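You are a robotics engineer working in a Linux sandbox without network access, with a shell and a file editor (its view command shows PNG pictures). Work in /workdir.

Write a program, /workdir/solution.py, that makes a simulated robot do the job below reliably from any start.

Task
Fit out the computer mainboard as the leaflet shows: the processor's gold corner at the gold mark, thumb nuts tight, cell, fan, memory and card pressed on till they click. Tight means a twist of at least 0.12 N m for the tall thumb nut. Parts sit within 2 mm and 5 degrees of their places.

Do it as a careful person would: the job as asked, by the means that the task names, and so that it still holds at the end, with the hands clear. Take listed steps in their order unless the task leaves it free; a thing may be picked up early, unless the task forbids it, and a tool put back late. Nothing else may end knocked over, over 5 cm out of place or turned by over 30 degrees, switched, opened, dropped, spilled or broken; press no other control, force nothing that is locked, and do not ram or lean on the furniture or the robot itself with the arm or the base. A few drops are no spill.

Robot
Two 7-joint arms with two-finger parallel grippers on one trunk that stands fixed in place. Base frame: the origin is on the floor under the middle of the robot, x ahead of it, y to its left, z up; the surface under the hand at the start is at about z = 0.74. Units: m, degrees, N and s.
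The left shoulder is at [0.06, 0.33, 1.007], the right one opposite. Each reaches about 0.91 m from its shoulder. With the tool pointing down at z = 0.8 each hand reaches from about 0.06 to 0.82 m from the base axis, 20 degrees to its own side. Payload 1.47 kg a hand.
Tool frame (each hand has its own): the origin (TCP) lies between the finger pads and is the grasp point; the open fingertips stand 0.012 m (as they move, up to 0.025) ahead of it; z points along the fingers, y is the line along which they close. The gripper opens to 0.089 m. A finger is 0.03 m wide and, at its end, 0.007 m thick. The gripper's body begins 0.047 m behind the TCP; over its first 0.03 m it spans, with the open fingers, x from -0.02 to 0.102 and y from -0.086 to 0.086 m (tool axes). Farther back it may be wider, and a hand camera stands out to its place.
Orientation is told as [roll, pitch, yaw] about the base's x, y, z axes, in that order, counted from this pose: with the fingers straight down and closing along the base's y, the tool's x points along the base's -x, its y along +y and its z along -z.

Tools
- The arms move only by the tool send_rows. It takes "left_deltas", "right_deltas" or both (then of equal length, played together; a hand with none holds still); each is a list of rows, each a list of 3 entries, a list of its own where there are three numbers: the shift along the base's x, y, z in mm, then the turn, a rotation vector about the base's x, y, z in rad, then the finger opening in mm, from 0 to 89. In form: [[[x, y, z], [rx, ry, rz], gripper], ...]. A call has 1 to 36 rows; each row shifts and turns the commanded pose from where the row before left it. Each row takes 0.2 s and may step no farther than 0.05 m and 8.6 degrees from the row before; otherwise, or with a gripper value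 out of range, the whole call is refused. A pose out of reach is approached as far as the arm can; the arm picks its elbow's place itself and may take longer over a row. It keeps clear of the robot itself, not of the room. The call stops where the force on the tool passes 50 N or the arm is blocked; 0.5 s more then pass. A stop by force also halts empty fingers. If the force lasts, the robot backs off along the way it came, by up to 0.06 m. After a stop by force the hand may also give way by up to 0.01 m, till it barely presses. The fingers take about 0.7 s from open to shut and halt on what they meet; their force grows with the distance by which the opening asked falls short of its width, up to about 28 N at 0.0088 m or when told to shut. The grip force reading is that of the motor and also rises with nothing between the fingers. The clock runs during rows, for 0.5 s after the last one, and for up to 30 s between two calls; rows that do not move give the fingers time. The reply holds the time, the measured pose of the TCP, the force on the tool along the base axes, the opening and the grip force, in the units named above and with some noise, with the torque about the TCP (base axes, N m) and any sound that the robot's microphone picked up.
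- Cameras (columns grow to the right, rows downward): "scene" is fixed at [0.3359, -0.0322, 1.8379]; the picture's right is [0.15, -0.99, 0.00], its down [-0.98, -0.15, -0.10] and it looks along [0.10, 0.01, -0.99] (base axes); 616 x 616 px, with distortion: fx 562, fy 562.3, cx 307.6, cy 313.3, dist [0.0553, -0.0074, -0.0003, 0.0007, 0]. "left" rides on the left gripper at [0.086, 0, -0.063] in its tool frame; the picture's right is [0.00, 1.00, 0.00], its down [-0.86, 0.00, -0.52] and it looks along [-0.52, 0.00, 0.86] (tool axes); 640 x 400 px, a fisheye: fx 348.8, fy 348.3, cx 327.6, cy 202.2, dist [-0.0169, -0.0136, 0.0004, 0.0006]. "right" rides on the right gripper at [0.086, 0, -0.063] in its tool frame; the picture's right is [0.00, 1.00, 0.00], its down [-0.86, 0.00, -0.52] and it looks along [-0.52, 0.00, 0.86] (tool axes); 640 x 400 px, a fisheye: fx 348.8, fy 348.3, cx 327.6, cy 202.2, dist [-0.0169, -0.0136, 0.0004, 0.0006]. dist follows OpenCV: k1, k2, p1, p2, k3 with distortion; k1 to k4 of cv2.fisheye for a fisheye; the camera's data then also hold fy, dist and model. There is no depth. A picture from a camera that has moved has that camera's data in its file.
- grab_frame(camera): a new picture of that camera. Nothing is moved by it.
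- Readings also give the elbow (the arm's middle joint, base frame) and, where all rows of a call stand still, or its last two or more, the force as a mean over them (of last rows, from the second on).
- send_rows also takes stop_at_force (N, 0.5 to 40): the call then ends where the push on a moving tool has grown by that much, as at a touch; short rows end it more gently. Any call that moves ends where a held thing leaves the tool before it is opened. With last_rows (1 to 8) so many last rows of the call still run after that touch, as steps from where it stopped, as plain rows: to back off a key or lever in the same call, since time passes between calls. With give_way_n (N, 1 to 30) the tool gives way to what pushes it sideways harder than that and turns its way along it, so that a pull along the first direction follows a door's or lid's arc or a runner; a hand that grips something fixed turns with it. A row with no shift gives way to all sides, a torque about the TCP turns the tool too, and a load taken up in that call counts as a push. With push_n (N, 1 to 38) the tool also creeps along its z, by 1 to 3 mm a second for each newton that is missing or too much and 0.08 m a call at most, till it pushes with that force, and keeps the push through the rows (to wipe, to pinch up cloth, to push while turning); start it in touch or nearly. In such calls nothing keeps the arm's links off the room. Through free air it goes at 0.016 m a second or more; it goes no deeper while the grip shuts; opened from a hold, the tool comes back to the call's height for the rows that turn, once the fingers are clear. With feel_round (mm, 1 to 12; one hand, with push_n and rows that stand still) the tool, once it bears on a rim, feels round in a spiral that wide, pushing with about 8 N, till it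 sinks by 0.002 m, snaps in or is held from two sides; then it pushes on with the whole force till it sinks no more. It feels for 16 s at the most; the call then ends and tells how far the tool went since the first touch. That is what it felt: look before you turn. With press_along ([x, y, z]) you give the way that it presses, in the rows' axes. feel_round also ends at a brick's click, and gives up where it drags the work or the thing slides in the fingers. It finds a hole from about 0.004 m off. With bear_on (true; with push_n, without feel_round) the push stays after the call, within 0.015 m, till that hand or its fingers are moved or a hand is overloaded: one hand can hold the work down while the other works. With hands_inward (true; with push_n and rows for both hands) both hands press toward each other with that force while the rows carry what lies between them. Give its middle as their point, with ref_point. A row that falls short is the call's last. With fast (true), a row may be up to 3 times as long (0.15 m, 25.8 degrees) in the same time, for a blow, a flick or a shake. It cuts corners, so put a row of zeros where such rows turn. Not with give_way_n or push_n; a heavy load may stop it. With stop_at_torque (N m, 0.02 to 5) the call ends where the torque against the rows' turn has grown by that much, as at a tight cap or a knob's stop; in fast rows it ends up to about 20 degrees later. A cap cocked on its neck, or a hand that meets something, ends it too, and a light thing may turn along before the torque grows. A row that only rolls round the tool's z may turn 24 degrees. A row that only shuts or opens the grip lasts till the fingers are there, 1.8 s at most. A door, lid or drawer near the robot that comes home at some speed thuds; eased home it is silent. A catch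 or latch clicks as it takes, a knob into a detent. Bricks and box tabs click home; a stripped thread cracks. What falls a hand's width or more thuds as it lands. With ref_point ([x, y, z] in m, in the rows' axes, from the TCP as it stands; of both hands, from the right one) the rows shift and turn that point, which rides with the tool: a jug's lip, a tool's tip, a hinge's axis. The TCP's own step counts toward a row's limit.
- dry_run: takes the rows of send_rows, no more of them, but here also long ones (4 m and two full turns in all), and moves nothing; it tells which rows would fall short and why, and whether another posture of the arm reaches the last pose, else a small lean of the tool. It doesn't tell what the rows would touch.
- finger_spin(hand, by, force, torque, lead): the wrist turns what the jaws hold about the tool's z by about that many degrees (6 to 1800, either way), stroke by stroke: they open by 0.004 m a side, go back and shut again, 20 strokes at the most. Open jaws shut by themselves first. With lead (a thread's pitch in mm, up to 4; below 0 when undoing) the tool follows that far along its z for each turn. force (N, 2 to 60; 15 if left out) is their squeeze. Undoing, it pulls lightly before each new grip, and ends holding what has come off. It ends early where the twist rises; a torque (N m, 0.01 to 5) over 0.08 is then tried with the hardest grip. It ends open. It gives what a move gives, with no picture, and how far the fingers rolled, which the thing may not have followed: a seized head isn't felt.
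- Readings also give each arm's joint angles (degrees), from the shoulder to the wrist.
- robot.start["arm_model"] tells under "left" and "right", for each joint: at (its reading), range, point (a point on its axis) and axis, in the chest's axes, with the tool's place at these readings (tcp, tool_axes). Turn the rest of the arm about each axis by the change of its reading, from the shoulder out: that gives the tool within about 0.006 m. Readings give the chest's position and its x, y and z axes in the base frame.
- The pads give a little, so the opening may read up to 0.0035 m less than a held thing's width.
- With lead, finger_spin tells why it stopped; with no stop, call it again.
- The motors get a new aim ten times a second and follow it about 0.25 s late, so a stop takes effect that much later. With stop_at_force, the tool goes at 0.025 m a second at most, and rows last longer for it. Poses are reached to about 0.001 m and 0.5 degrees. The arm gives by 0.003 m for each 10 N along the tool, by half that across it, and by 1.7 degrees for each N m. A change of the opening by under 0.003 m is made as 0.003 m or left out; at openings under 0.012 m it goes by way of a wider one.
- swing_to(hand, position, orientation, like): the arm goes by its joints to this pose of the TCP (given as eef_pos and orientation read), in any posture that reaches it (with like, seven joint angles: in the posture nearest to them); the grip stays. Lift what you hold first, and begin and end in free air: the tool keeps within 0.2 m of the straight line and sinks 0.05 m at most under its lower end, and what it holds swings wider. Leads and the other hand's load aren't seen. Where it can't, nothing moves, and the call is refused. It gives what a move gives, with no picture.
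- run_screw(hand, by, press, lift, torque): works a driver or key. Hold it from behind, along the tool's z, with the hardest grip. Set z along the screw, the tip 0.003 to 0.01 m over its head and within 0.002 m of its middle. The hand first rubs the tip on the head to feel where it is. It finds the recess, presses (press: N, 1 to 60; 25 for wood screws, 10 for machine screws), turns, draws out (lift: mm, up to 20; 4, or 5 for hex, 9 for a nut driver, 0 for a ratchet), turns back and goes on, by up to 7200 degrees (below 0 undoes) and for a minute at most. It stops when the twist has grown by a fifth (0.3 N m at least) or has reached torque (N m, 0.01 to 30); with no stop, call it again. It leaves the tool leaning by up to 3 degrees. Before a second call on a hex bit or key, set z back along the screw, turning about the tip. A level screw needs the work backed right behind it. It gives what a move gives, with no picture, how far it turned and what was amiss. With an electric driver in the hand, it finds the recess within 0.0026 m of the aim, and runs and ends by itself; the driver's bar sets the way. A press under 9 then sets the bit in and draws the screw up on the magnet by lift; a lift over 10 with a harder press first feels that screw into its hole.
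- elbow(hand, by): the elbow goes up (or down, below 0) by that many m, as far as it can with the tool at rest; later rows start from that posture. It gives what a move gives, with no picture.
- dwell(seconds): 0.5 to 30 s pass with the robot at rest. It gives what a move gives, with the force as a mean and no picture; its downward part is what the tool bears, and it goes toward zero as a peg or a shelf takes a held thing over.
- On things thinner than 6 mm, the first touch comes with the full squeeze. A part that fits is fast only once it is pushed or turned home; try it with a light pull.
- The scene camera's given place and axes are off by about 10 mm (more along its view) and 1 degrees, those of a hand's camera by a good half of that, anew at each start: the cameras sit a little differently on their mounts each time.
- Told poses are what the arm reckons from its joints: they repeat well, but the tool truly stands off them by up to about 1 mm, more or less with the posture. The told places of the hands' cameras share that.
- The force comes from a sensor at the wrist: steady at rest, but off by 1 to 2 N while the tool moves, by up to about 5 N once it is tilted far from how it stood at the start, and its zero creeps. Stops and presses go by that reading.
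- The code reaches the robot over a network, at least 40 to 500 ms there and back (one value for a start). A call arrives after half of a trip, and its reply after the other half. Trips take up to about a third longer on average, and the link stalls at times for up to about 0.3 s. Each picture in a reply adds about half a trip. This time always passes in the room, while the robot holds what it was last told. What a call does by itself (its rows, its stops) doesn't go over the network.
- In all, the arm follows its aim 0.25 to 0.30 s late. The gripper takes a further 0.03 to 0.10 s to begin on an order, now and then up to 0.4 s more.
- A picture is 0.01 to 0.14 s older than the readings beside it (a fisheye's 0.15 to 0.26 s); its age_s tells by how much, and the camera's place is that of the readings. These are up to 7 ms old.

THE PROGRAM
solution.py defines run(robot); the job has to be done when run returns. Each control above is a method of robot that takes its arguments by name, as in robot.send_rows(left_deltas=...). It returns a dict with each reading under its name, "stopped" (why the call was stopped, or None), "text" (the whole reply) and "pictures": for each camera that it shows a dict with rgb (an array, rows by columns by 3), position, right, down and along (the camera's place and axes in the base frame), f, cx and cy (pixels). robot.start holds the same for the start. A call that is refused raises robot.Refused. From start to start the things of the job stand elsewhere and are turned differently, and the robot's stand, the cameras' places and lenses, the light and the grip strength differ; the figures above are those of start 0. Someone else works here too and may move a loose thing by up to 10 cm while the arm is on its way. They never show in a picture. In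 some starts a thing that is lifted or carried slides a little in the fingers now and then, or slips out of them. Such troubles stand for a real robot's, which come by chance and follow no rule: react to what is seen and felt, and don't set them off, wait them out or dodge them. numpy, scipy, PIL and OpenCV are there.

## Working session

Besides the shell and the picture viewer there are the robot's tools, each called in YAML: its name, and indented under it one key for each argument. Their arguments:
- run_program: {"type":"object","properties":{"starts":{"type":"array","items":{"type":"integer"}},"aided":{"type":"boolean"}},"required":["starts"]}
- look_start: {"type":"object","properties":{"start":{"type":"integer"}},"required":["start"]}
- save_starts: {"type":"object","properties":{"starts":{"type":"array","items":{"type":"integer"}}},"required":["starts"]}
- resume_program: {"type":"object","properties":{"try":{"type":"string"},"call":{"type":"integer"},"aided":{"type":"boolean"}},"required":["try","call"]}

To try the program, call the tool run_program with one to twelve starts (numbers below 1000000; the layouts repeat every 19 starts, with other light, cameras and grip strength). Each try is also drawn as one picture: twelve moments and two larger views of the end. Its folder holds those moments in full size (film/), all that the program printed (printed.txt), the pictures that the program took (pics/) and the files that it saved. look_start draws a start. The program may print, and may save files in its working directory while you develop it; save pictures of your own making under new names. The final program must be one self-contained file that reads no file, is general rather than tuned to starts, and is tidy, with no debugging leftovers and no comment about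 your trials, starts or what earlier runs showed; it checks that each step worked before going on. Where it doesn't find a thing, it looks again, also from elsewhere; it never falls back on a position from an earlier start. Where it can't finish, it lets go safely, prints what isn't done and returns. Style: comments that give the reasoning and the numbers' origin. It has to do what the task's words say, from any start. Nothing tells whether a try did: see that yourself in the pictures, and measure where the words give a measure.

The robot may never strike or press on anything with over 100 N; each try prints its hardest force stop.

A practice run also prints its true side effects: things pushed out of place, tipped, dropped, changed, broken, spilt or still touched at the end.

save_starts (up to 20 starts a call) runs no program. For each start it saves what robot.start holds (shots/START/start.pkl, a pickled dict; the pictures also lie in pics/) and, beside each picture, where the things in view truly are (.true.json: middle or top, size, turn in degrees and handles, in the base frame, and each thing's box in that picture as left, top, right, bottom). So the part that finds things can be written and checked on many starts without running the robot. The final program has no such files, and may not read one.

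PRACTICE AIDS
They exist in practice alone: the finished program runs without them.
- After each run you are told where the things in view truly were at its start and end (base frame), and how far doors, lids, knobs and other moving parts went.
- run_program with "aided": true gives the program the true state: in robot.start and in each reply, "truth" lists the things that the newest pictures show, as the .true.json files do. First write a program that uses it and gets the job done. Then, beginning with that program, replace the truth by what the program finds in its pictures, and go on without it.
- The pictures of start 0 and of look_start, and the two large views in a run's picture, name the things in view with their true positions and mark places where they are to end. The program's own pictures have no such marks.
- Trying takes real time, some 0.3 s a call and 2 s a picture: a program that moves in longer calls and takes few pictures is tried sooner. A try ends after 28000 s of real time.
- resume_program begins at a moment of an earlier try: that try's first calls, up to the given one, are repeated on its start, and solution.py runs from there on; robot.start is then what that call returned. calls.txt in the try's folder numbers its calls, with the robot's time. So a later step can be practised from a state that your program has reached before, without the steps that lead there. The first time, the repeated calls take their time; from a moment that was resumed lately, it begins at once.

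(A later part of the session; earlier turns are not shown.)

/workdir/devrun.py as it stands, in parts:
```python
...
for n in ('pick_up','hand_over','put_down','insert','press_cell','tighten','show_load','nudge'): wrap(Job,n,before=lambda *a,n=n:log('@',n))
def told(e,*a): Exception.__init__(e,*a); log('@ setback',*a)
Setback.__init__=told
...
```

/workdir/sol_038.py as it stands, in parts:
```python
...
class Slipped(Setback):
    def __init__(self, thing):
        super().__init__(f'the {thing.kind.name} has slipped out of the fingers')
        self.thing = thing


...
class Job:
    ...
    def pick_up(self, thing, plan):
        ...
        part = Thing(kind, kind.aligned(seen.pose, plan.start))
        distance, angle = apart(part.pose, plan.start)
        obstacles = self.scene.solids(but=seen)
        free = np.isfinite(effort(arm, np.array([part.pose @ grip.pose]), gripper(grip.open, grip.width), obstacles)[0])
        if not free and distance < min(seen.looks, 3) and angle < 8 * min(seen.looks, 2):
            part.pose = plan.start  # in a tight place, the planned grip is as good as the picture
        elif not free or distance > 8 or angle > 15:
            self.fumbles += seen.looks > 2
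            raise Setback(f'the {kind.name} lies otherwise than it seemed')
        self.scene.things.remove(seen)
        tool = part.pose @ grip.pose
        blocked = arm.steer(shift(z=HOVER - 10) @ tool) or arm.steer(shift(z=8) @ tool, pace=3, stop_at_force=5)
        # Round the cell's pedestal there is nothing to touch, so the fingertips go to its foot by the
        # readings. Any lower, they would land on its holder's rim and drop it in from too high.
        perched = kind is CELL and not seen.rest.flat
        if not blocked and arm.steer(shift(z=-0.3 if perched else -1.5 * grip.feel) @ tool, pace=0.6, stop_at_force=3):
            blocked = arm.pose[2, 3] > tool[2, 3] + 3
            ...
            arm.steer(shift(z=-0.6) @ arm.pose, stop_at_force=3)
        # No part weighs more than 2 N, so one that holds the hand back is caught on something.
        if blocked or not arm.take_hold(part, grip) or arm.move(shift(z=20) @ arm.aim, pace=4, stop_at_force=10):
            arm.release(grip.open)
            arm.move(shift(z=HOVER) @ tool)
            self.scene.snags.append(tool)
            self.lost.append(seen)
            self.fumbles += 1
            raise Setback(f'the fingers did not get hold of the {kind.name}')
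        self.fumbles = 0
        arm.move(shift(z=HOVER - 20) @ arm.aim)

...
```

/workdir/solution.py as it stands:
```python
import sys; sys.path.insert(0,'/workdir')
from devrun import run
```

run_program:
  starts: [290,291,294,295,299,300,301,302,303,285,286,288]
  aided: true

```text
start 290: the program ran to its end; ended at 1648 s after 956 calls; force stops 0; side effects: none; picture: runs/041_start290/film.png
truly, at the start (base frame, m): computer mainboard middle [0.583, 0.095, 0.761], turned 86.0 degrees; processor middle [0.56, 0.305, 0.753], turned -90.0 degrees; finned heat sink middle [0.38, -0.037, 0.759], turned -39.0 degrees; nylon spacer middle [0.497, 0.242, 0.746], turned 135.0 degrees; nylon spacer middle [0.592, 0.455, 0.75], turned -160.0 degrees; nylon spacer middle [0.494, 0.392, 0.746], turned -54.0 degrees; nylon spacer middle [0.396, 0.262, 0.746], turned 52.0 degrees; coin cell middle [0.56, 0.39, 0.753], turned -90.0 degrees; tall thumb nut middle [0.821, 0.373, 0.747], turned 72.0 degrees; tall thumb nut middle [0.743, 0.324, 0.749], turned 149.0 degrees; tall thumb nut middle [0.663, 0.306, 0.752], turned 54.0 degrees; tall thumb nut middle [0.753, 0.202, 0.748], turned -47.0 degrees; square fan middle [0.494, -0.227, 0.747], turned -58.0 degrees; memory stick middle [0.656, -0.062, 0.761], turned -89.0 degrees; memory stick middle [0.657, -0.104, 0.761], turned -89.0 degrees; network card middle [0.738, -0.22, 0.751], turned 16.0 degrees
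truly, at the end (base frame, m): computer mainboard middle [0.583, 0.095, 0.761], turned 86.0 degrees; finned heat sink middle [0.55, 0.079, 0.783], turned -94.0 degrees; nylon spacer middle [0.585, 0.039, 0.762], turned 67.0 degrees; nylon spacer middle [0.51, 0.044, 0.762], turned -107.0 degrees; nylon spacer middle [0.589, 0.114, 0.762], turned 18.0 degrees; coin cell middle [0.621, 0.034, 0.759], turned 176.0 degrees; tall thumb nut middle [0.589, 0.114, 0.793], turned 148.0 degrees; tall thumb nut middle [0.514, 0.119, 0.793], turned 172.0 degrees; tall thumb nut middle [0.509, 0.044, 0.793], turned -147.0 degrees; tall thumb nut middle [0.584, 0.039, 0.793], turned 95.0 degrees; square fan middle [0.55, 0.079, 0.805], turned -4.0 degrees; memory stick middle [0.565, 0.169, 0.774], turned 86.0 degrees; memory stick middle [0.564, 0.15, 0.774], turned 86.0 degrees; network card middle [0.652, 0.06, 0.789], turned 86.0 degrees; peg rest middle [0.628, 0.36, 0.748], turned -90.0 degrees; card rest middle [0.657, -0.136, 0.746], turned -89.0 degrees

start 291: the program ran to its end; ended at 1825 s after 1084 calls; force stops 0; side effects: none; picture: runs/041_start291/film.png
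truly, at the start (base frame, m): computer mainboard middle [0.602, 0.101, 0.761], turned -91.0 degrees; processor middle [0.56, 0.305, 0.753], turned -90.0 degrees; finned heat sink middle [0.447, -0.115, 0.759], turned 37.0 degrees; nylon spacer middle [0.737, 0.145, 0.746], turned 132.0 degrees; nylon spacer middle [0.467, 0.198, 0.746], turned 7.0 degrees; nylon spacer middle [0.762, 0.405, 0.746], turned -24.0 degrees; nylon spacer middle [0.749, 0.078, 0.746], turned -25.0 degrees; coin cell middle [0.56, 0.39, 0.753], turned -90.0 degrees; tall thumb nut middle [0.708, 0.524, 0.747], turned 3.0 degrees; tall thumb nut middle [0.705, 0.446, 0.752], turned -89.0 degrees; tall thumb nut middle [0.658, 0.322, 0.752], turned -73.0 degrees; tall thumb nut middle [0.718, 0.306, 0.751], turned 2.0 degrees; square fan middle [0.572, -0.317, 0.747], turned -42.0 degrees; memory stick middle [0.648, -0.079, 0.761], turned -91.0 degrees; memory stick middle [0.647, -0.121, 0.761], turned -91.0 degrees; network card middle [0.664, -0.214, 0.752], turned -91.0 degrees
truly, at the end (base frame, m): computer mainboard middle [0.601, 0.101, 0.761], turned -91.0 degrees; finned heat sink middle [0.633, 0.118, 0.783], turned 89.0 degrees; nylon spacer middle [0.672, 0.155, 0.762], turned -49.0 degrees; nylon spacer middle [0.596, 0.081, 0.762], turned -61.0 degrees; nylon spacer middle [0.596, 0.156, 0.762], turned 68.0 degrees; coin cell middle [0.56, 0.159, 0.759], turned -180.0 degrees; tall thumb nut middle [0.671, 0.155, 0.793], turned 159.0 degrees; tall thumb nut middle [0.596, 0.156, 0.793], turned 126.0 degrees; tall thumb nut middle [0.671, 0.08, 0.793], turned 53.0 degrees; tall thumb nut middle [0.596, 0.081, 0.793], turned -97.0 degrees; square fan middle [0.633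, 0.118, 0.805], turned -1.0 degrees; memory stick middle [0.623, 0.028, 0.774], turned -91.0 degrees; memory stick middle [0.623, 0.047, 0.774], turned -91.0 degrees; network card middle [0.53, 0.131, 0.789], turned -91.0 degrees; peg rest middle [0.628, 0.36, 0.748], turned -90.0 degrees; card rest middle [0.646, -0.154, 0.746], turned -91.0 degrees

start 294: the program ran to its end; ended at 2172 s after 1268 calls; force stops 0; side effects: none; picture: runs/041_start294/film.png
truly, at the start (base frame, m): computer mainboard middle [0.656, 0.104, 0.761], turned 84.0 degrees; processor middle [0.521, 0.297, 0.753], turned -84.0 degrees; finned heat sink middle [0.452, 0.184, 0.759], turned 0.0 degrees; nylon spacer middle [0.597, 0.493, 0.746], turned 95.0 degrees; nylon spacer middle [0.731, 0.37, 0.746], turned 139.0 degrees; nylon spacer middle [0.603, 0.368, 0.75], turned -83.0 degrees; nylon spacer middle [0.51, 0.413, 0.75], turned -130.0 degrees; coin cell middle [0.513, 0.381, 0.753], turned -84.0 degrees; tall thumb nut middle [0.666, 0.544, 0.747], turned 51.0 degrees; tall thumb nut middle [0.781, 0.376, 0.747], turned -67.0 degrees; tall thumb nut middle [0.653, 0.341, 0.766], turned 96.0 degrees; tall thumb nut middle [0.732, 0.333, 0.748], turned 179.0 degrees; square fan middle [0.551, -0.306, 0.747], turned -66.0 degrees; memory stick middle [0.688, -0.066, 0.761], turned -96.0 degrees; memory stick middle [0.684, -0.107, 0.761], turned -96.0 degrees; network card middle [0.753, -0.222, 0.751], turned 81.0 degrees
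truly, at the end (base frame, m): computer mainboard middle [0.655, 0.103, 0.761], turned 84.0 degrees; finned heat sink middle [0.622, 0.089, 0.783], turned -96.0 degrees; nylon spacer middle [0.581, 0.056, 0.762], turned 18.0 degrees; nylon spacer middle [0.655, 0.048, 0.762], turned 151.0 degrees; nylon spacer middle [0.663, 0.122, 0.762], turned -159.0 degrees; coin cell middle [0.691, 0.041, 0.759], turned 76.0 degrees; tall thumb nut middle [0.58, 0.056, 0.793], turned 133.0 degrees; tall thumb nut middle [0.655, 0.048, 0.793], turned 179.0 degrees; tall thumb nut middle [0.663, 0.122, 0.793], turned -7.0 degrees; tall thumb nut middle [0.588, 0.13, 0.793], turned -177.0 degrees; square fan middle [0.622, 0.089, 0.805], turned -97.0 degrees; memory stick middle [0.641, 0.178, 0.774], turned 84.0 degrees; memory stick middle [0.639, 0.159, 0.774], turned 84.0 degrees; network card middle [0.723, 0.066, 0.789], turned 84.0 degrees; peg rest middle [0.583, 0.358, 0.748], turned -84.0 degrees

start 295: the program ran to its end; ended at 1952 s after 1010 calls; force stops 0; side effects: none; picture: runs/041_start295/film.png
truly, at the start (base frame, m): computer mainboard middle [0.666, 0.055, 0.761], turned -85.0 degrees; processor middle [0.51, 0.248, 0.753], turned -85.0 degrees; finned heat sink middle [0.563, -0.178, 0.759], turned -101.0 degrees; nylon spacer middle [0.654, 0.253, 0.75], turned -141.0 degrees; nylon spacer middle [0.477, 0.386, 0.75], turned -132.0 degrees; nylon spacer middle [0.52, 0.154, 0.746], turned 99.0 degrees; nylon spacer middle [0.763, 0.382, 0.746], turned -70.0 degrees; coin cell middle [0.503, 0.333, 0.753], turned -85.0 degrees; tall thumb nut middle [0.819, 0.35, 0.748], turned 65.0 degrees; tall thumb nut middle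 [0.643, 0.366, 0.752], turned -8.0 degrees; tall thumb nut middle [0.69, 0.299, 0.749], turned -135.0 degrees; tall thumb nut middle [0.68, 0.22, 0.75], turned -71.0 degrees; square fan middle [0.504, -0.347, 0.747], turned -127.0 degrees; memory stick middle [0.733, -0.105, 0.761], turned -90.0 degrees; memory stick middle [0.733, -0.147, 0.761], turned -90.0 degrees; network card middle [0.766, -0.261, 0.752], turned -118.0 degrees
truly, at the end (base frame, m): computer mainboard middle [0.665, 0.055, 0.761], turned -85.0 degrees; finned heat sink middle [0.696, 0.075, 0.783], turned -85.0 degrees; nylon spacer middle [0.73, 0.116, 0.762], turned 166.0 degrees; nylon spacer middle [0.662, 0.035, 0.762], turned 47.0 degrees; nylon spacer middle [0.655, 0.109, 0.762], turned 119.0 degrees; coin cell middle [0.618, 0.108, 0.759], turned -168.0 degrees; tall thumb nut middle [0.736, 0.042, 0.793], turned 1.0 degrees; tall thumb nut middle [0.729, 0.116, 0.793], turned 40.0 degrees; tall thumb nut middle [0.662, 0.035, 0.793], turned -100.0 degrees; tall thumb nut middle [0.655, 0.109, 0.793], turned 28.0 degrees; square fan middle [0.696, 0.075, 0.805], turned -85.0 degrees; memory stick middle [0.694, -0.017, 0.774], turned -85.0 degrees; memory stick middle [0.692, 0.003, 0.774], turned -85.0 degrees; network card middle [0.592, 0.077, 0.789], turned -85.0 degrees; peg rest middle [0.573, 0.308, 0.748], turned -85.0 degrees

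start 299: the program ran to its end; ended at 1952 s after 1073 calls; force stops 0; side effects: none; picture: runs/041_start299/film.png
truly, at the start (base frame, m): computer mainboard middle [0.602, 0.108, 0.761], turned -92.0 degrees; processor middle [0.56, 0.305, 0.753], turned -90.0 degrees; finned heat sink middle [0.487, -0.095, 0.759], turned -142.0 degrees; nylon spacer middle [0.47, 0.36, 0.746], turned -104.0 degrees; nylon spacer middle [0.759, 0.239, 0.746], turned 147.0 degrees; nylon spacer middle [0.472, 0.41, 0.746], turned -44.0 degrees; nylon spacer middle [0.448, 0.242, 0.746], turned 55.0 degrees; coin cell middle [0.56, 0.39, 0.753], turned -90.0 degrees; tall thumb nut middle [0.659, 0.414, 0.752], turned 128.0 degrees; tall thumb nut middle [0.8, 0.406, 0.747], turned 46.0 degrees; tall thumb nut middle [0.678, 0.339, 0.752], turned -149.0 degrees; tall thumb nut middle [0.713, 0.257, 0.75], turned -61.0 degrees; square fan middle [0.426, -0.237, 0.747], turned 29.0 degrees; memory stick middle [0.653, -0.048, 0.761], turned -82.0 degrees; memory stick middle [0.658, -0.09, 0.761], turned -82.0 degrees; network card middle [0.712, -0.112, 0.751], turned -176.0 degrees
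truly, at the end (base frame, m): computer mainboard middle [0.602, 0.108, 0.761], turned -92.0 degrees; finned heat sink middle [0.635, 0.125, 0.783], turned 88.0 degrees; nylon spacer middle [0.598, 0.164, 0.762], turned -25.0 degrees; nylon spacer middle [0.673, 0.161, 0.762], turned -90.0 degrees; nylon spacer middle [0.596, 0.089, 0.762], turned 19.0 degrees; coin cell middle [0.562, 0.168, 0.759], turned -116.0 degrees; tall thumb nut middle [0.673, 0.162, 0.793], turned 20.0 degrees; tall thumb nut middle [0.598, 0.164, 0.793], turned 48.0 degrees; tall thumb nut middle [0.671, 0.087, 0.793], turned -118.0 degrees; tall thumb nut middle [0.596, 0.089, 0.793], turned 173.0 degrees; square fan middle [0.635, 0.125, 0.805], turned 88.0 degrees; memory stick middle [0.621, 0.035, 0.774], turned -92.0 degrees; memory stick middle [0.622, 0.054, 0.774], turned -92.0 degrees; network card middle [0.531, 0.14, 0.789], turned -92.0 degrees; peg rest middle [0.628, 0.36, 0.748], turned -90.0 degrees

start 300: the program ran to its end; ended at 2153 s after 1005 calls; force stops 0; side effects: none; picture: runs/041_start300/film.png
truly, at the start (base frame, m): computer mainboard middle [0.638, -0.034, 0.761], turned -96.0 degrees; processor middle [0.541, 0.151, 0.753], turned -91.0 degrees; finned heat sink middle [0.397, -0.239, 0.759], turned -125.0 degrees; nylon spacer middle [0.714, 0.362, 0.746], turned 44.0 degrees; nylon spacer middle [0.484, 0.001, 0.746], turned -148.0 degrees; nylon spacer middle [0.47, 0.065, 0.746], turned 32.0 degrees; nylon spacer middle [0.645, 0.39, 0.746], turned -98.0 degrees; coin cell middle [0.543, 0.236, 0.753], turned -91.0 degrees; tall thumb nut middle [0.65, 0.258, 0.751], turned -71.0 degrees; tall thumb nut middle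 [0.859, 0.211, 0.747], turned 69.0 degrees; tall thumb nut middle [0.718, 0.175, 0.749], turned 24.0 degrees; tall thumb nut middle [0.761, 0.172, 0.748], turned -89.0 degrees; square fan middle [0.455, -0.12, 0.747], turned 100.0 degrees; memory stick middle [0.689, -0.257, 0.761], turned -96.0 degrees; memory stick middle [0.685, -0.299, 0.761], turned -96.0 degrees; network card middle [0.67, -0.434, 0.751], turned 175.0 degrees
truly, at the end (base frame, m): computer mainboard middle [0.638, -0.034, 0.761], turned -97.0 degrees; finned heat sink middle [0.671, -0.02, 0.783], turned -97.0 degrees; nylon spacer middle [0.714, 0.013, 0.762], turned -6.0 degrees; nylon spacer middle [0.63, -0.053, 0.762], turned -117.0 degrees; nylon spacer middle [0.639, 0.022, 0.762], turned -131.0 degrees; coin cell middle [0.603, 0.028, 0.759], turned -98.0 degrees; tall thumb nut middle [0.713, 0.013, 0.793], turned -174.0 degrees; tall thumb nut middle [0.639, 0.022, 0.793], turned -170.0 degrees; tall thumb nut middle [0.705, -0.061, 0.793], turned 135.0 degrees; tall thumb nut middle [0.63, -0.053, 0.793], turned -153.0 degrees; square fan middle [0.671, -0.02, 0.805], turned 84.0 degrees; memory stick middle [0.654, -0.09, 0.774], turned -96.0 degrees; memory stick middle [0.651, -0.109, 0.774], turned -96.0 degrees; network card middle [0.57, 0.004, 0.789], turned -97.0 degrees; peg rest middle [0.61, 0.204, 0.748], turned -91.0 degrees; card rest middle [0.681, -0.331, 0.746], turned -96.0 degrees

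start 301: the program ran to its end; ended at 2029 s after 1162 calls; force stops 0; side effects: none; picture: runs/041_start301/film.png
truly, at the start (base frame, m): computer mainboard middle [0.605, 0.005, 0.761], turned -87.0 degrees; processor middle [0.457, 0.239, 0.753], turned -98.0 degrees; finned heat sink middle [0.453, -0.182, 0.759], turned -165.0 degrees; nylon spacer middle [0.758, 0.063, 0.746], turned -136.0 degrees; nylon spacer middle [0.592, 0.224, 0.75], turned -92.0 degrees; nylon spacer middle [0.759, -0.057, 0.746], turned -165.0 degrees; nylon spacer middle [0.563, 0.248, 0.75], turned -171.0 degrees; coin cell middle [0.469, 0.323, 0.753], turned -98.0 degrees; tall thumb nut middle [0.727, 0.304, 0.747], turned 142.0 degrees; tall thumb nut middle [0.639, 0.328, 0.75], turned -23.0 degrees; tall thumb nut middle [0.754, 0.172, 0.748], turned -57.0 degrees; tall thumb nut middle [0.666, 0.178, 0.748], turned 160.0 degrees; square fan middle [0.449, -0.295, 0.747], turned 54.0 degrees; memory stick middle [0.66, -0.191, 0.761], turned -85.0 degrees; memory stick middle [0.663, -0.233, 0.761], turned -85.0 degrees; network card middle [0.716, -0.299, 0.752], turned 57.0 degrees
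truly, at the end (base frame, m): computer mainboard middle [0.605, 0.004, 0.761], turned -87.0 degrees; finned heat sink middle [0.635, 0.023, 0.783], turned 93.0 degrees; nylon spacer middle [0.671, 0.064, 0.762], turned -64.0 degrees; nylon spacer middle [0.596, 0.06, 0.762], turned 103.0 degrees; nylon spacer middle [0.6, -0.016, 0.762], turned 118.0 degrees; coin cell middle [0.56, 0.06, 0.759], turned 84.0 degrees; tall thumb nut middle [0.6, -0.015, 0.793], turned 160.0 degrees; tall thumb nut middle [0.596, 0.059, 0.793], turned -170.0 degrees; tall thumb nut middle [0.671, 0.063, 0.793], turned 62.0 degrees; tall thumb nut middle [0.675, -0.011, 0.793], turned -158.0 degrees; square fan middle [0.635, 0.023, 0.805], turned -177.0 degrees; memory stick middle [0.631, -0.067, 0.774], turned -87.0 degrees; memory stick middle [0.63, -0.049, 0.774], turned -87.0 degrees; network card middle [0.532, 0.03, 0.789], turned -87.0 degrees; peg rest middle [0.533, 0.284, 0.748], turned -98.0 degrees; card rest middle [0.666, -0.267, 0.746], turned -86.0 degrees

start 302: the program ran to its end; ended at 2040 s after 1176 calls; force stops 0; side effects: none; picture: runs/041_start302/film.png
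truly, at the start (base frame, m): computer mainboard middle [0.622, 0.052, 0.761], turned -88.0 degrees; processor middle [0.56, 0.255, 0.753], turned -90.0 degrees; finned heat sink middle [0.423, -0.084, 0.759], turned -73.0 degrees; nylon spacer middle [0.477, 0.407, 0.746], turned 143.0 degrees; nylon spacer middle [0.39, 0.283, 0.746], turned 34.0 degrees; nylon spacer middle [0.418, 0.171, 0.746], turned 153.0 degrees; nylon spacer middle [0.684, 0.312, 0.75], turned 94.0 degrees; coin cell middle [0.56, 0.34, 0.753], turned -90.0 degrees; tall thumb nut middle [0.829, 0.39, 0.747], turned 61.0 degrees; tall thumb nut middle [0.74, 0.34, 0.75], turned 35.0 degrees; tall thumb nut middle [0.729, 0.288, 0.75], turned 24.0 degrees; tall thumb nut middle [0.667, 0.207, 0.75], turned -124.0 degrees; square fan middle [0.442, -0.318, 0.747], turned -110.0 degrees; memory stick middle [0.674, -0.102, 0.761], turned -91.0 degrees; memory stick middle [0.673, -0.144, 0.761], turned -91.0 degrees; network card middle [0.628, -0.232, 0.751], turned 95.0 degrees
truly, at the end (base frame, m): computer mainboard middle [0.622, 0.051, 0.761], turned -88.0 degrees; finned heat sink middle [0.654, 0.07, 0.783], turned -88.0 degrees; nylon spacer middle [0.69, 0.109, 0.762], turned 113.0 degrees; nylon spacer middle [0.617, 0.032, 0.762], turned 161.0 degrees; nylon spacer middle [0.614, 0.106, 0.762], turned 101.0 degrees; coin cell middle [0.578, 0.108, 0.759], turned -178.0 degrees; tall thumb nut middle [0.615, 0.107, 0.793], turned 31.0 degrees; tall thumb nut middle [0.69, 0.109, 0.793], turned -146.0 degrees; tall thumb nut middle [0.692, 0.034, 0.793], turned 22.0 degrees; tall thumb nut middle [0.617, 0.032, 0.793], turned -112.0 degrees; square fan middle [0.654, 0.07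, 0.805], turned -178.0 degrees; memory stick middle [0.646, -0.021, 0.774], turned -88.0 degrees; memory stick middle [0.645, -0.002, 0.774], turned -88.0 degrees; network card middle [0.549, 0.079, 0.789], turned -88.0 degrees; peg rest middle [0.628, 0.31, 0.748], turned -90.0 degrees; card rest middle [0.673, -0.176, 0.746], turned -91.0 degrees

start 303: the program ran to its end; ended at 5043 s after 2187 calls; force stops 0; side effects: none; picture: runs/041_start303/film.png
truly, at the start (base frame, m): computer mainboard middle [0.643, 0.056, 0.761], turned -94.0 degrees; processor middle [0.56, 0.255, 0.753], turned -90.0 degrees; finned heat sink middle [0.461, -0.172, 0.759], turned -163.0 degrees; nylon spacer middle [0.483, 0.421, 0.746], turned -123.0 degrees; nylon spacer middle [0.456, 0.249, 0.746], turned -30.0 degrees; nylon spacer middle [0.45, 0.145, 0.746], turned 86.0 degrees; nylon spacer middle [0.753, 0.245, 0.746], turned -159.0 degrees; coin cell middle [0.56, 0.34, 0.753], turned -90.0 degrees; tall thumb nut middle [0.785, 0.361, 0.748], turned 136.0 degrees; tall thumb nut middle [0.733, 0.31, 0.749], turned -164.0 degrees; tall thumb nut middle [0.696, 0.286, 0.766], turned 90.0 degrees; tall thumb nut middle [0.649, 0.259, 0.752], turned -76.0 degrees; square fan middle [0.418, -0.287, 0.747], turned 102.0 degrees; memory stick middle [0.683, -0.106, 0.761], turned -90.0 degrees; memory stick middle [0.683, -0.148, 0.761], turned -90.0 degrees; network card middle [0.814, -0.298, 0.748], turned -151.0 degrees
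truly, at the end (base frame, m): computer mainboard middle [0.642, 0.056, 0.761], turned -94.0 degrees; finned heat sink middle [0.676, 0.072, 0.783], turned -94.0 degrees; nylon spacer middle [0.635, 0.037, 0.762], turned -92.0 degrees; nylon spacer middle [0.715, 0.106, 0.762], turned 35.0 degrees; nylon spacer middle [0.64, 0.112, 0.762], turned 19.0 degrees; coin cell middle [0.604, 0.116, 0.759], turned 44.0 degrees; tall thumb nut middle [0.71, 0.032, 0.793], turned 13.0 degrees; tall thumb nut middle [0.636, 0.037, 0.793], turned 179.0 degrees; tall thumb nut middle [0.715, 0.107, 0.793], turned 18.0 degrees; tall thumb nut middle [0.64, 0.111, 0.793], turned 47.0 degrees; square fan middle [0.676, 0.072, 0.805], turned -3.0 degrees; memory stick middle [0.661, 0.004, 0.774], turned -94.0 degrees; memory stick middle [0.66, -0.015, 0.768], turned -94.0 degrees; network card middle [0.573, 0.09, 0.789], turned -93.0 degrees; peg rest middle [0.628, 0.31, 0.748], turned -90.0 degrees; card rest middle [0.683, -0.18, 0.746], turned -90.0 degrees

start 285: the program ran to its end; ended at 2374 s after 1135 calls; force stops 0; side effects: none; picture: runs/041_start285/film.png
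truly, at the start (base frame, m): computer mainboard middle [0.629, 0.021, 0.761], turned -88.0 degrees; processor middle [0.56, 0.205, 0.753], turned -90.0 degrees; finned heat sink middle [0.524, -0.182, 0.759], turned 176.0 degrees; nylon spacer middle [0.718, 0.228, 0.75], turned -31.0 degrees; nylon spacer middle [0.618, 0.328, 0.75], turned 126.0 degrees; nylon spacer middle [0.388, 0.355, 0.746], turned 30.0 degrees; nylon spacer middle [0.423, 0.043, 0.746], turned 33.0 degrees; coin cell middle [0.56, 0.29, 0.753], turned -90.0 degrees; tall thumb nut middle [0.711, 0.417, 0.747], turned -5.0 degrees; tall thumb nut middle [0.666, 0.306, 0.752], turned -138.0 degrees; tall thumb nut middle [0.664, 0.257, 0.752], turned -75.0 degrees; tall thumb nut middle [0.77, 0.211, 0.747], turned -8.0 degrees; square fan middle [0.394, -0.282, 0.747], turned 132.0 degrees; memory stick middle [0.679, -0.189, 0.761], turned -83.0 degrees; memory stick middle [0.684, -0.231, 0.761], turned -83.0 degrees; network card middle [0.636, -0.314, 0.752], turned -105.0 degrees
truly, at the end (base frame, m): computer mainboard middle [0.628, 0.02, 0.761], turned -88.0 degrees; processor middle [0.66, 0.04, 0.762], turned -88.0 degrees; finned heat sink middle [0.659, 0.039, 0.783], turned 92.0 degrees; nylon spacer middle [0.624, 0.0, 0.762], turned 1.0 degrees; nylon spacer middle [0.621, 0.075, 0.762], turned 27.0 degrees; nylon spacer middle [0.696, 0.078, 0.762], turned -83.0 degrees; coin cell middle [0.584, 0.077, 0.759], turned 91.0 degrees; tall thumb nut middle [0.621, 0.076, 0.793], turned 129.0 degrees; tall thumb nut middle [0.698, 0.003, 0.793], turned 9.0 degrees; tall thumb nut middle [0.623, 0.001, 0.793], turned 115.0 degrees; tall thumb nut middle [0.696, 0.078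, 0.793], turned -5.0 degrees; square fan middle [0.659, 0.039, 0.805], turned -178.0 degrees; memory stick middle [0.652, -0.033, 0.774], turned -88.0 degrees; memory stick middle [0.652, -0.052, 0.774], turned -88.0 degrees; network card middle [0.556, 0.048, 0.789], turned -88.0 degrees; peg rest middle [0.628, 0.26, 0.748], turned -90.0 degrees

start 286: the program ran to its end; ended at 3170 s after 1304 calls; force stops 0; side effects: none; picture: runs/041_start286/film.png
truly, at the start (base frame, m): computer mainboard middle [0.618, -0.035, 0.761], turned -90.0 degrees; processor middle [0.56, 0.155, 0.753], turned -90.0 degrees; finned heat sink middle [0.431, -0.222, 0.759], turned 128.0 degrees; nylon spacer middle [0.453, 0.045, 0.746], turned -147.0 degrees; nylon spacer middle [0.478, 0.338, 0.746], turned -2.0 degrees; nylon spacer middle [0.773, 0.194, 0.746], turned -116.0 degrees; nylon spacer middle [0.468, 0.218, 0.746], turned -69.0 degrees; coin cell middle [0.56, 0.24, 0.753], turned -90.0 degrees; tall thumb nut middle [0.67, 0.281, 0.752], turned 67.0 degrees; tall thumb nut middle [0.706, 0.185, 0.752], turned -69.0 degrees; tall thumb nut middle [0.739, 0.154, 0.75], turned 8.0 degrees; tall thumb nut middle [0.755, 0.077, 0.748], turned -136.0 degrees; square fan middle [0.499, -0.342, 0.747], turned -21.0 degrees; memory stick middle [0.69, -0.194, 0.761], turned -89.0 degrees; memory stick middle [0.69, -0.236, 0.761], turned -89.0 degrees; network card middle [0.645, -0.441, 0.748], turned 170.0 degrees
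truly, at the end (base frame, m): computer mainboard middle [0.618, -0.035, 0.761], turned -90.0 degrees; finned heat sink middle [0.649, -0.017, 0.783], turned -90.0 degrees; nylon spacer middle [0.612, -0.055, 0.762], turned 95.0 degrees; nylon spacer middle [0.687, 0.02, 0.762], turned -113.0 degrees; nylon spacer middle [0.612, 0.02, 0.762], turned -157.0 degrees; coin cell middle [0.576, 0.023, 0.759], turned 180.0 degrees; tall thumb nut middle [0.687, 0.02, 0.793], turned 67.0 degrees; tall thumb nut middle [0.612, -0.055, 0.793], turned 144.0 degrees; tall thumb nut middle [0.687, -0.055, 0.793], turned 81.0 degrees; tall thumb nut middle [0.612, 0.02, 0.793], turned 35.0 degrees; square fan middle [0.649, -0.017, 0.805], turned 0.0 degrees; memory stick middle [0.64, -0.088, 0.774], turned -90.0 degrees; memory stick middle [0.636, -0.114, 0.77], turned 90.0 degrees; network card middle [0.546, -0.006, 0.789], turned -90.0 degrees; peg rest middle [0.628, 0.21, 0.748], turned -90.0 degrees; card rest middle [0.69, -0.268, 0.746], turned -90.0 degrees

start 288: the program ran to its end; ended at 1815 s after 1061 calls; force stops 0; side effects: none; picture: runs/041_start288/film.png
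truly, at the start (base frame, m): computer mainboard middle [0.637, 0.009, 0.761], turned -92.0 degrees; processor middle [0.56, 0.205, 0.753], turned -90.0 degrees; finned heat sink middle [0.452, -0.088, 0.759], turned -1.0 degrees; nylon spacer middle [0.437, 0.091, 0.746], turned -61.0 degrees; nylon spacer middle [0.552, 0.389, 0.746], turned -154.0 degrees; nylon spacer middle [0.629, 0.452, 0.746], turned -28.0 degrees; nylon spacer middle [0.449, 0.347, 0.746], turned -154.0 degrees; coin cell middle [0.56, 0.29, 0.753], turned -90.0 degrees; tall thumb nut middle [0.735, 0.396, 0.747], turned -118.0 degrees; tall thumb nut middle [0.794, 0.264, 0.747], turned -84.0 degrees; tall thumb nut middle [0.76, 0.195, 0.747], turned 57.0 degrees; tall thumb nut middle [0.706, 0.156, 0.75], turned -155.0 degrees; square fan middle [0.403, -0.222, 0.747], turned 63.0 degrees; memory stick middle [0.642, -0.188, 0.761], turned -80.0 degrees; memory stick middle [0.649, -0.229, 0.761], turned -80.0 degrees; network card middle [0.632, -0.369, 0.751], turned -35.0 degrees
truly, at the end (base frame, m): computer mainboard middle [0.636, 0.009, 0.761], turned -92.0 degrees; finned heat sink middle [0.668, 0.026, 0.783], turned 88.0 degrees; nylon spacer middle [0.629, -0.01, 0.762], turned -162.0 degrees; nylon spacer middle [0.633, 0.064, 0.762], turned 60.0 degrees; nylon spacer middle [0.708, 0.062, 0.762], turned -164.0 degrees; coin cell middle [0.596, 0.069, 0.759], turned 178.0 degrees; tall thumb nut middle [0.633, 0.065, 0.793], turned 126.0 degrees; tall thumb nut middle [0.705, -0.013, 0.793], turned 144.0 degrees; tall thumb nut middle [0.63, -0.01, 0.793], turned -151.0 degrees; tall thumb nut middle [0.708, 0.062, 0.793], turned -80.0 degrees; square fan middle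 [0.668, 0.026, 0.805], turned 88.0 degrees; memory stick middle [0.656, -0.046, 0.774], turned -92.0 degrees; memory stick middle [0.655, -0.065, 0.774], turned -92.0 degrees; network card middle [0.566, 0.041, 0.789], turned -92.0 degrees; peg rest middle [0.628, 0.26, 0.748], turned -90.0 degrees; card rest middle [0.654, -0.261, 0.746], turned -80.0 degrees
```

```bash
cd /workdir && cp sol_038.py solution.py; for s in 290 291 294 295 299 300 301 302 303 285 286 288; do echo == $s $(G='setback|SLID|reconsid|END|GIVEUP|CRASH' W=100 ./lg 41_$s | sed 's/@ setback //; s/the fingers did not get hold of the/NOHOLD/; s/lies otherwise than it seemed/OTHERWISE/; s/has slipped out of the fingers/SLIPPED/; s/memory stick/stk/; s/reconsidered.*//; s/the //' | uniq -c | sed 's/^ *1 //; s/^ *//' | tr '\n' ';' | cut -c1-900); done
```

```text
== 290 NOHOLD processor;@ END left: {} calls 956 1173 s wall,95 s cpu 245 MB;
== 291 2 spacer OTHERWISE;thumb nut SLIPPED;@ SLID;@ END left: {} calls 1084 1267 s wall,122 s cpu 265 MB;
== 294 2 fan SLIPPED;2 stk OTHERWISE;@ END left: {} calls 1268 1482 s wall,161 s cpu 302 MB;
== 295 @ END left: {} calls 1010 1281 s wall,90 s cpu 252 MB;
== 299 cell SLIPPED;spacer SLIPPED;thumb nut SLIPPED;thumb nut OTHERWISE;@ END left: {} calls 1073 1375 s wall,140 s cpu 254 MB;
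== 300 spacer SLIPPED;@ END left: {} calls 1005 1337 s wall,105 s cpu 255 MB;
== 301 NOHOLD spacer;spacer SLIPPED;spacer OTHERWISE;thumb nut OTHERWISE;stk SLIPPED;@ END left: {} calls 1162 1438 s wall,174 s cpu 268 MB;
== 302 processor SLIPPED;2 thumb nut SLIPPED;stk SLIPPED;@ END left: {} calls 1176 1402 s wall,147 s cpu 268 MB;
== 303 processor SLIPPED;3 NOHOLD processor;@ reconsider;@ ;3 NOHOLD processor;@ reconsider;@ ;3 NOHOLD processor;@ reconsider;@ ;4 NOHOLD processor;@ reconsider;@ ;4 NOHOLD processor;@ reconsider;@ ;NOHOLD processor;@ GIVEUP processor processor could not be fitted;cell OTHERWISE;@ reconsider;@ ;spacer is not where it was;heat sink OTHERWISE;heat sink is not where it was;stk SLIPPED;@ reconsider;@ ;@ reconsider;@ ;@ reconsider;@ ;@ reconsider;@ ;NOHOLD stk;@ GIVEUP stk neither hand can take memory stick;@ END left: {} calls 2187 4420 s wall,2312 s cpu 327 MB;
== 285 NOHOLD spacer;3 spacer is not where it was;2 @ SLID;@ END left: {} calls 1135 1494 s wall,163 s cpu 271 MB;
== 286 thumb nut OTHERWISE;stk OTHERWISE;stk SLIPPED;right arm was stopped (right hand): the held thing left the tool; the commanded pose i;@ reconsider;@ ;@ reconsider;@ ;@ reconsider;@ ;@ reconsider;@ ;@ reconsider;@ ;@ GIVEUP stk memory stick could not be fitted;@ END left: {} calls 1304 2835 s wall,1302 s cpu 266 MB;
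== 288 thumb nut OTHERWISE;@ END left: {} calls 1061 1262 s wall,94 s cpu 243 MB;
```

```bash
cd /workdir && G='^@' W=190 ./lg 41_303 | awk '/DONE memory/{n++} n>=1' | sed 's/memory stick/stk/g' | head -70
```

```text
@ DONE stk
@ PLAN stk [683.1 -147.8 761.9] right g44(F w7 c0.5) cost 5.6 to [73. 21.4 1.] 0s 00:33:16
@ pick_up
@ examine stk [683.6 -146.9 743.8] yaw -89.8 tilt 2.1 share 0.72 ev 123 rest 0 TRUE-mid [-0.5 -0.5 0.5] tilt 3 yaw -90.0 moved [0.5 0.3 -1.4] 2s
@ hold True 6.8 of 6.8 [-0.3 0. -1.2]
@ insert
@ show_load
@ load2 [-0.3 -0.1 2.6] [-0. -0.1 -0.] 64/84 foot [97.4 -187.7 54.3] yaw 3.7 tilt 0.4 TRUE-mid [-0.3 -0.3 -0.4] tilt 0 yaw -90.0
@ board [642.5 56.1 756.4] yaw -93.6 tilt 0.0 0.74 of 156 [-0.1 0.3 -0. -0. -0. 0.]
@ board [643. 56. 756.4] yaw -93.6 tilt 0.0 0.74 of 127 [0.5 -0.1 -0. -0. -0. -0.]
@ slid? 0.16 mm 0.19 deg [0.2 0. -0.]
@ setback the stk has slipped out of the fingers
@ PRINT the stk has slipped out of the fingers; trying again
@ seek stk [659.6 -18.4 791.3]
@ note True stk [657.8 -29.8 757.] yaw -93.9 tilt 45.8 share 0.84 ev 152 rest 12B TRUE-mid [0.5 0.8 0.3] tilt 45 yaw -93.0
@ find_on_board stk True 103s
@ PLAN NUDGE stk [657.8 -29.8 757.] yaw -93.9 tilt 45.8 share 0.84 ev 152 rest 12B TRUE-mid [0.5 0.8 0.3] tilt 45 yaw -93.0 2s
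@ nudge
@ examine stk [657.6 -29.3 758.6] yaw -93.5 tilt 45.7 share 0.78 ev 207 rest 12B TRUE-mid [0.7 0.3 -1.3] tilt 45 yaw -93.0 moved [-0.2 0.5 1.6] 3s
@ PLAN NUDGE stk [657.6 -29.3 758.6] yaw -93.5 tilt 45.7 share 0.78 ev 207 rest 12B TRUE-mid [0.7 0.3 -1.3] tilt 45 yaw -93.0 1s
@ nudge
@ seek stk [658.3 -17.3 770.3]
@ note True stk [657.7 -29.1 757.3] yaw -93.9 tilt 44.4 share 0.83 ev 149 rest 12B TRUE-mid [0.6 0.4 -0.3] tilt 44 yaw -94.0
@ find_on_board stk True 49s
@ PLAN NUDGE stk [657.7 -29.1 757.3] yaw -93.9 tilt 44.4 share 0.83 ev 149 rest 12B TRUE-mid [0.6 0.4 -0.3] tilt 44 yaw -94.0 1s
@ nudge
@ examine stk [657.7 -29.1 757.] yaw -93.7 tilt 44.0 share 0.84 ev 235 rest 12B TRUE-mid [0.5 0.5 -0.] tilt 44 yaw -94.0 moved [0.1 -0.1 -0.3] 3s
@ reconsider
@ reconsidered ['stk [657.7 -29.1 757.] yaw -93.7 tilt 44.0 share 0.84 ev 235 rest 12B TRUE-mid [0.5 0.5 -0.] tilt 44 yaw -94.0']
@ PLAN NUDGE stk [657.7 -29.1 757.] yaw -93.7 tilt 44.0 share 0.84 ev 235 rest 12B TRUE-mid [0.5 0.5 -0.] tilt 44 yaw -94.0 1s
@ nudge
@ seek stk [658.5 -17.5 769.]
@ note True stk [658.3 -28.9 757.4] yaw -93.9 tilt 44.6 share 0.84 ev 151 rest 12B TRUE-mid [0.9 0.2 -0.4] tilt 44 yaw -94.0
@ find_on_board stk True 84s
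@ PLAN NUDGE stk [658.3 -28.9 757.4] yaw -93.9 tilt 44.6 share 0.84 ev 151 rest 12B TRUE-mid [0.9 0.2 -0.4] tilt 44 yaw -94.0 1s
@ nudge
@ examine stk [658.4 -29.1 757.2] yaw -93.8 tilt 44.7 share 0.85 ev 318 rest 12B TRUE-mid [0.8 0.3 -0.1] tilt 44 yaw -94.0 moved [0.1 -0.1 -0.3] 3s
@ PLAN NUDGE stk [658.4 -29.1 757.2] yaw -93.8 tilt 44.7 share 0.85 ev 318 rest 12B TRUE-mid [0.8 0.3 -0.1] tilt 44 yaw -94.0 1s
@ nudge
@ seek stk [659.2 -17.3 769.1]
@ note True stk [658.1 -29.3 757.7] yaw -93.4 tilt 45.2 share 0.77 ev 177 rest 9B TRUE-mid [1. 0.4 -0.5] tilt 44 yaw -94.0
@ find_on_board stk True 48s
@ PLAN NUDGE stk [658.1 -29.3 757.7] yaw -93.4 tilt 45.2 share 0.77 ev 177 rest 9B TRUE-mid [1. 0.4 -0.5] tilt 44 yaw -94.0 2s
@ nudge
@ examine stk [658.3 -29.3 757.4] yaw -93.7 tilt 44.8 share 0.80 ev 342 rest 9B TRUE-mid [0.9 0.5 -0.3] tilt 44 yaw -94.0 moved [0.1 -0.1 -0.2] 3s
@ PLAN NUDGE stk [658.3 -29.3 757.4] yaw -93.7 tilt 44.8 share 0.80 ev 342 rest 9B TRUE-mid [0.9 0.5 -0.3] tilt 44 yaw -94.0 1s
@ nudge
@ seek stk [659.1 -17.5 769.3]
@ note True stk [658.5 -29.2 757.1] yaw -94.1 tilt 44.7 share 0.83 ev 149 rest 12B TRUE-mid [0.8 0.4 -0.] tilt 44 yaw -94.0
@ find_on_board stk True 47s
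@ PLAN NUDGE stk [658.5 -29.2 757.1] yaw -94.1 tilt 44.7 share 0.83 ev 149 rest 12B TRUE-mid [0.8 0.4 -0.] tilt 44 yaw -94.0 1s
@ nudge
@ examine stk [658.4 -29.2 756.8] yaw -93.9 tilt 44.5 share 0.85 ev 248 rest 12B TRUE-mid [0.8 0.5 0.3] tilt 44 yaw -94.0 moved [-0. -0.1 -0.3] 3s
@ reconsider
@ reconsidered ['stk [658.4 -29.2 756.8] yaw -93.9 tilt 44.5 share 0.85 ev 248 rest 12B TRUE-mid [0.8 0.5 0.3] tilt 44 yaw -94.0']
@ PLAN NUDGE stk [658.4 -29.2 756.8] yaw -93.9 tilt 44.5 share 0.85 ev 248 rest 12B TRUE-mid [0.8 0.5 0.3] tilt 44 yaw -94.0 1s
@ nudge
@ seek stk [659.2 -17.5 768.7]
@ note True stk [657.9 -29.3 758.3] yaw -93.7 tilt 48.1 share 0.81 ev 190 rest 9B TRUE-mid [1.3 0.9 -0.5] tilt 47 yaw -94.0
@ find_on_board stk True 44s
@ PLAN NUDGE stk [657.9 -29.3 758.3] yaw -93.7 tilt 48.1 share 0.81 ev 190 rest 9B TRUE-mid [1.3 0.9 -0.5] tilt 47 yaw -94.0 1s
@ nudge
@ examine stk [658. -29.3 758.] yaw -93.7 tilt 47.7 share 0.81 ev 186 rest 12B TRUE-mid [1.2 0.9 -0.3] tilt 47 yaw -94.0 moved [0. -0. -0.2] 2s
@ PLAN NUDGE stk [658. -29.3 758.] yaw -93.7 tilt 47.7 share 0.81 ev 186 rest 12B TRUE-mid [1.2 0.9 -0.3] tilt 47 yaw -94.0 1s
@ nudge
@ seek stk [658.8 -16.9 769.3]
@ note True stk [657.8 -29.5 758.5] yaw -93.7 tilt 49.7 share 0.80 ev 197 rest 9B TRUE-mid [1.3 0.7 -0.4] tilt 49 yaw -94.0
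@ find_on_board stk True 48s
@ PLAN NUDGE stk [657.8 -29.5 758.5] yaw -93.7 tilt 49.7 share 0.80 ev 197 rest 9B TRUE-mid [1.3 0.7 -0.4] tilt 49 yaw -94.0 1s
@ nudge
```

```bash
cd /workdir && G='^@' W=190 ./lg 41_286 | awk '/DONE memory/{n++} n>=1' | sed 's/memory stick/stk/g' | head -80
```

```text
@ DONE stk
@ PLAN stk [693.4 -236.5 760.8] right g66(F w7 c0.5) cost 6.4 to [73. 21.4 1.] 0s 00:10:13
@ pick_up
@ examine stk [690.1 -235.3 744.3] yaw -89.8 tilt 2.8 share 0.74 ev 116 rest 0 TRUE-mid [-0.2 0.1 -0.1] tilt 3 yaw -90.0 moved [-3.2 0.4 0.3] 2s
@ setback the stk lies otherwise than it seemed
@ PRINT the stk lies otherwise than it seemed; trying again
@ PLAN stk [690.2 -236.1 761.1] right g44(F w7 c0.5) cost 5.7 to [73. 21.4 1.] 0s 00:10:19
@ pick_up
@ examine stk [690.4 -235.4 744.7] yaw -89.8 tilt 2.7 share 0.71 ev 227 rest 0 TRUE-mid [-0.4 0.2 -0.4] tilt 3 yaw -90.0 moved [0.2 -0. 0.4] 3s
@ hold True 6.8 of 6.8 [0.1 0. -0.5]
@ insert
@ show_load
@ load2 [0.3 -0. 0.7] [0.2 0.4 0.1] 40/84 foot [-5.8 -168.1 55.5] yaw 0.1 tilt 0.4 TRUE-mid [-0.6 0.7 0.2] tilt 2 yaw -90.0
@ setback the stk has slipped out of the fingers
@ PRINT the stk has slipped out of the fingers; trying again
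@ seek stk [639.6 -109. 853.]
@ setback the right arm was stopped (right hand): the held thing left the tool; the commanded pose is now the measured one
@ note True stk [639.8 -126.1 767.7] yaw -65.3 tilt 88.2 share 0.78 ev 112 rest 12B TRUE-mid [0.2 0.3 -1.2] tilt 101 yaw 90.0
@ find_on_board stk True 36s
@ PLAN NUDGE stk [639.8 -126.1 767.7] yaw -65.3 tilt 88.2 share 0.78 ev 112 rest 12B TRUE-mid [0.2 0.3 -1.2] tilt 101 yaw 90.0 1s
@ nudge
@ examine stk [639.8 -126.3 770.5] yaw 88.1 tilt 100.3 share 0.84 ev 187 rest 12B TRUE-mid [0.2 0.8 -0.5] tilt 101 yaw 90.0 moved [-0. -0.5 -0.7] 3s
@ PLAN NUDGE stk [639.8 -126.3 770.5] yaw 88.1 tilt 100.3 share 0.84 ev 187 rest 12B TRUE-mid [0.2 0.8 -0.5] tilt 101 yaw 90.0 1s
@ nudge
@ seek stk [639.8 -109.8 767.5]
@ note True stk [636.8 -125.9 770.4] yaw 89.4 tilt 98.9 share 0.74 ev 134 rest 12B TRUE-mid [0.2 0.3 -0.8] tilt 101 yaw 90.0
@ find_on_board stk True 50s
@ reconsider
@ note True stk [636.9 -126.3 769.6] yaw 94.4 tilt 99.2 share 0.73 ev 132 rest 12B TRUE-mid [0. 0.8 0.] tilt 101 yaw 90.0
@ find_on_board stk True 101s
@ reconsidered ['stk [636.8 -125.9 770.4] yaw 89.4 tilt 98.9 share 0.74 ev 134 rest 12B TRUE-mid [0.2 0.3 -0.8] tilt 101 yaw 90.0']
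@ PLAN NUDGE stk [636.8 -125.9 770.4] yaw 89.4 tilt 98.9 share 0.74 ev 134 rest 12B TRUE-mid [0.2 0.3 -0.8] tilt 101 yaw 90.0 2s
@ nudge
@ examine stk [636.6 -125.9 770.5] yaw 88.8 tilt 100.4 share 0.77 ev 198 rest 12B TRUE-mid [0.4 0.4 -0.4] tilt 101 yaw 90.0 moved [-0.2 -0.1 -0.4] 4s
@ PLAN NUDGE stk [636.6 -125.9 770.5] yaw 88.8 tilt 100.4 share 0.77 ev 198 rest 12B TRUE-mid [0.4 0.4 -0.4] tilt 101 yaw 90.0 1s
@ nudge
@ seek stk [636.6 -109.4 767.4]
@ note True stk [636.8 -126.4 769.6] yaw 92.5 tilt 97.9 share 0.77 ev 145 rest 12B TRUE-mid [0.1 -0.2 -0.3] tilt 101 yaw 90.0
@ find_on_board stk True 59s
@ PLAN NUDGE stk [636.8 -126.4 769.6] yaw 92.5 tilt 97.9 share 0.77 ev 145 rest 12B TRUE-mid [0.1 -0.2 -0.3] tilt 101 yaw 90.0 3s
@ nudge
@ examine stk [637.1 -126.4 769.8] yaw 90.0 tilt 99.4 share 0.79 ev 185 rest 12B TRUE-mid [-0.2 -0.1 -0.1] tilt 101 yaw 90.0 moved [0.3 -0.1 -0.2] 3s
@ PLAN NUDGE stk [637.1 -126.4 769.8] yaw 90.0 tilt 99.4 share 0.79 ev 185 rest 12B TRUE-mid [-0.2 -0.1 -0.1] tilt 101 yaw 90.0 1s
@ nudge
@ seek stk [637.2 -109.9 767.1]
@ note True stk [637. -126.6 769.7] yaw 93.9 tilt 98.7 share 0.79 ev 151 rest 12B TRUE-mid [-0.1 0. -0.2] tilt 101 yaw 90.0
@ find_on_board stk True 71s
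@ PLAN NUDGE stk [637. -126.6 769.7] yaw 93.9 tilt 98.7 share 0.79 ev 151 rest 12B TRUE-mid [-0.1 0. -0.2] tilt 101 yaw 90.0 2s
@ nudge
@ examine stk [636.9 -126.7 769.8] yaw 90.0 tilt 99.4 share 0.85 ev 286 rest 9B TRUE-mid [-0. 0.1 -0.1] tilt 101 yaw 90.0 moved [-0. -0.1 -0.1] 5s
@ PLAN NUDGE stk [636.9 -126.7 769.8] yaw 90.0 tilt 99.4 share 0.85 ev 286 rest 9B TRUE-mid [-0. 0.1 -0.1] tilt 101 yaw 90.0 2s
@ nudge
@ seek stk [637. -110.1 767.1]
@ note True stk [638.1 -127. 769.5] yaw 92.6 tilt 98.0 share 0.79 ev 155 rest 12B TRUE-mid [-0.3 0.4 -0.2] tilt 101 yaw 90.0
@ find_on_board stk True 66s
@ reconsider
@ reconsidered ['stk [638.1 -127. 769.5] yaw 92.6 tilt 98.0 share 0.79 ev 155 rest 12B TRUE-mid [-0.3 0.4 -0.2] tilt 101 yaw 90.0']
@ PLAN NUDGE stk [638.1 -127. 769.5] yaw 92.6 tilt 98.0 share 0.79 ev 155 rest 12B TRUE-mid [-0.3 0.4 -0.2] tilt 101 yaw 90.0 2s
@ nudge
@ examine stk [637.6 -126.9 770.3] yaw 90.0 tilt 100.9 share 0.79 ev 229 rest 12B TRUE-mid [0.2 0.5 -0.2] tilt 101 yaw 90.0 moved [-0.5 -0. -0.] 4s
@ PLAN NUDGE stk [637.6 -126.9 770.3] yaw 90.0 tilt 100.9 share 0.79 ev 229 rest 12B TRUE-mid [0.2 0.5 -0.2] tilt 101 yaw 90.0 2s
@ nudge
@ seek stk [637.8 -110.5 767.2]
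@ note True stk [636.8 -126.3 771.] yaw 91.6 tilt 99.9 share 0.80 ev 102 rest 9B TRUE-mid [0.1 -0.2 -1.1] tilt 101 yaw 90.0
@ find_on_board stk True 160s
@ PLAN NUDGE stk [636.8 -126.3 771.] yaw 91.6 tilt 99.9 share 0.80 ev 102 rest 9B TRUE-mid [0.1 -0.2 -1.1] tilt 101 yaw 90.0 1s
@ nudge
@ examine stk [637.1 -126.3 769.8] yaw 90.7 tilt 99.7 share 0.84 ev 175 rest 9B TRUE-mid [-0.2 -0.2 -0.] tilt 101 yaw 90.0 moved [0.2 -0. -1.1] 2s
@ PLAN NUDGE stk [637.1 -126.3 769.8] yaw 90.7 tilt 99.7 share 0.84 ev 175 rest 9B TRUE-mid [-0.2 -0.2 -0.] tilt 101 yaw 90.0 1s
@ nudge
@ seek stk [637.2 -109.8 767.]
@ note True stk [637.1 -126.5 769.4] yaw 92.5 tilt 97.6 share 0.78 ev 150 rest 12B TRUE-mid [-0.2 -0.1 -0.2] tilt 101 yaw 90.0
@ find_on_board stk True 40s
@ PLAN NUDGE stk [637.1 -126.5 769.4] yaw 92.5 tilt 97.6 share 0.78 ev 150 rest 12B TRUE-mid [-0.2 -0.1 -0.2] tilt 101 yaw 90.0 1s
@ nudge
@ examine stk [636.7 -126.4 770.1] yaw 90.5 tilt 100.3 share 0.80 ev 226 rest 12B TRUE-mid [0.1 -0.1 -0.1] tilt 101 yaw 90.0 moved [-0.3 -0. -0.] 3s
@ PLAN NUDGE stk [636.7 -126.4 770.1] yaw 90.5 tilt 100.3 share 0.80 ev 226 rest 12B TRUE-mid [0.1 -0.1 -0.1] tilt 101 yaw 90.0 1s
@ nudge
@ seek stk [636.9 -109.9 767.1]
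@ note True stk [637. -126.4 769.7] yaw 92.8 tilt 98.9 share 0.76 ev 145 rest 12B TRUE-mid [-0.1 -0.1 -0.1] tilt 101 yaw 90.0
```

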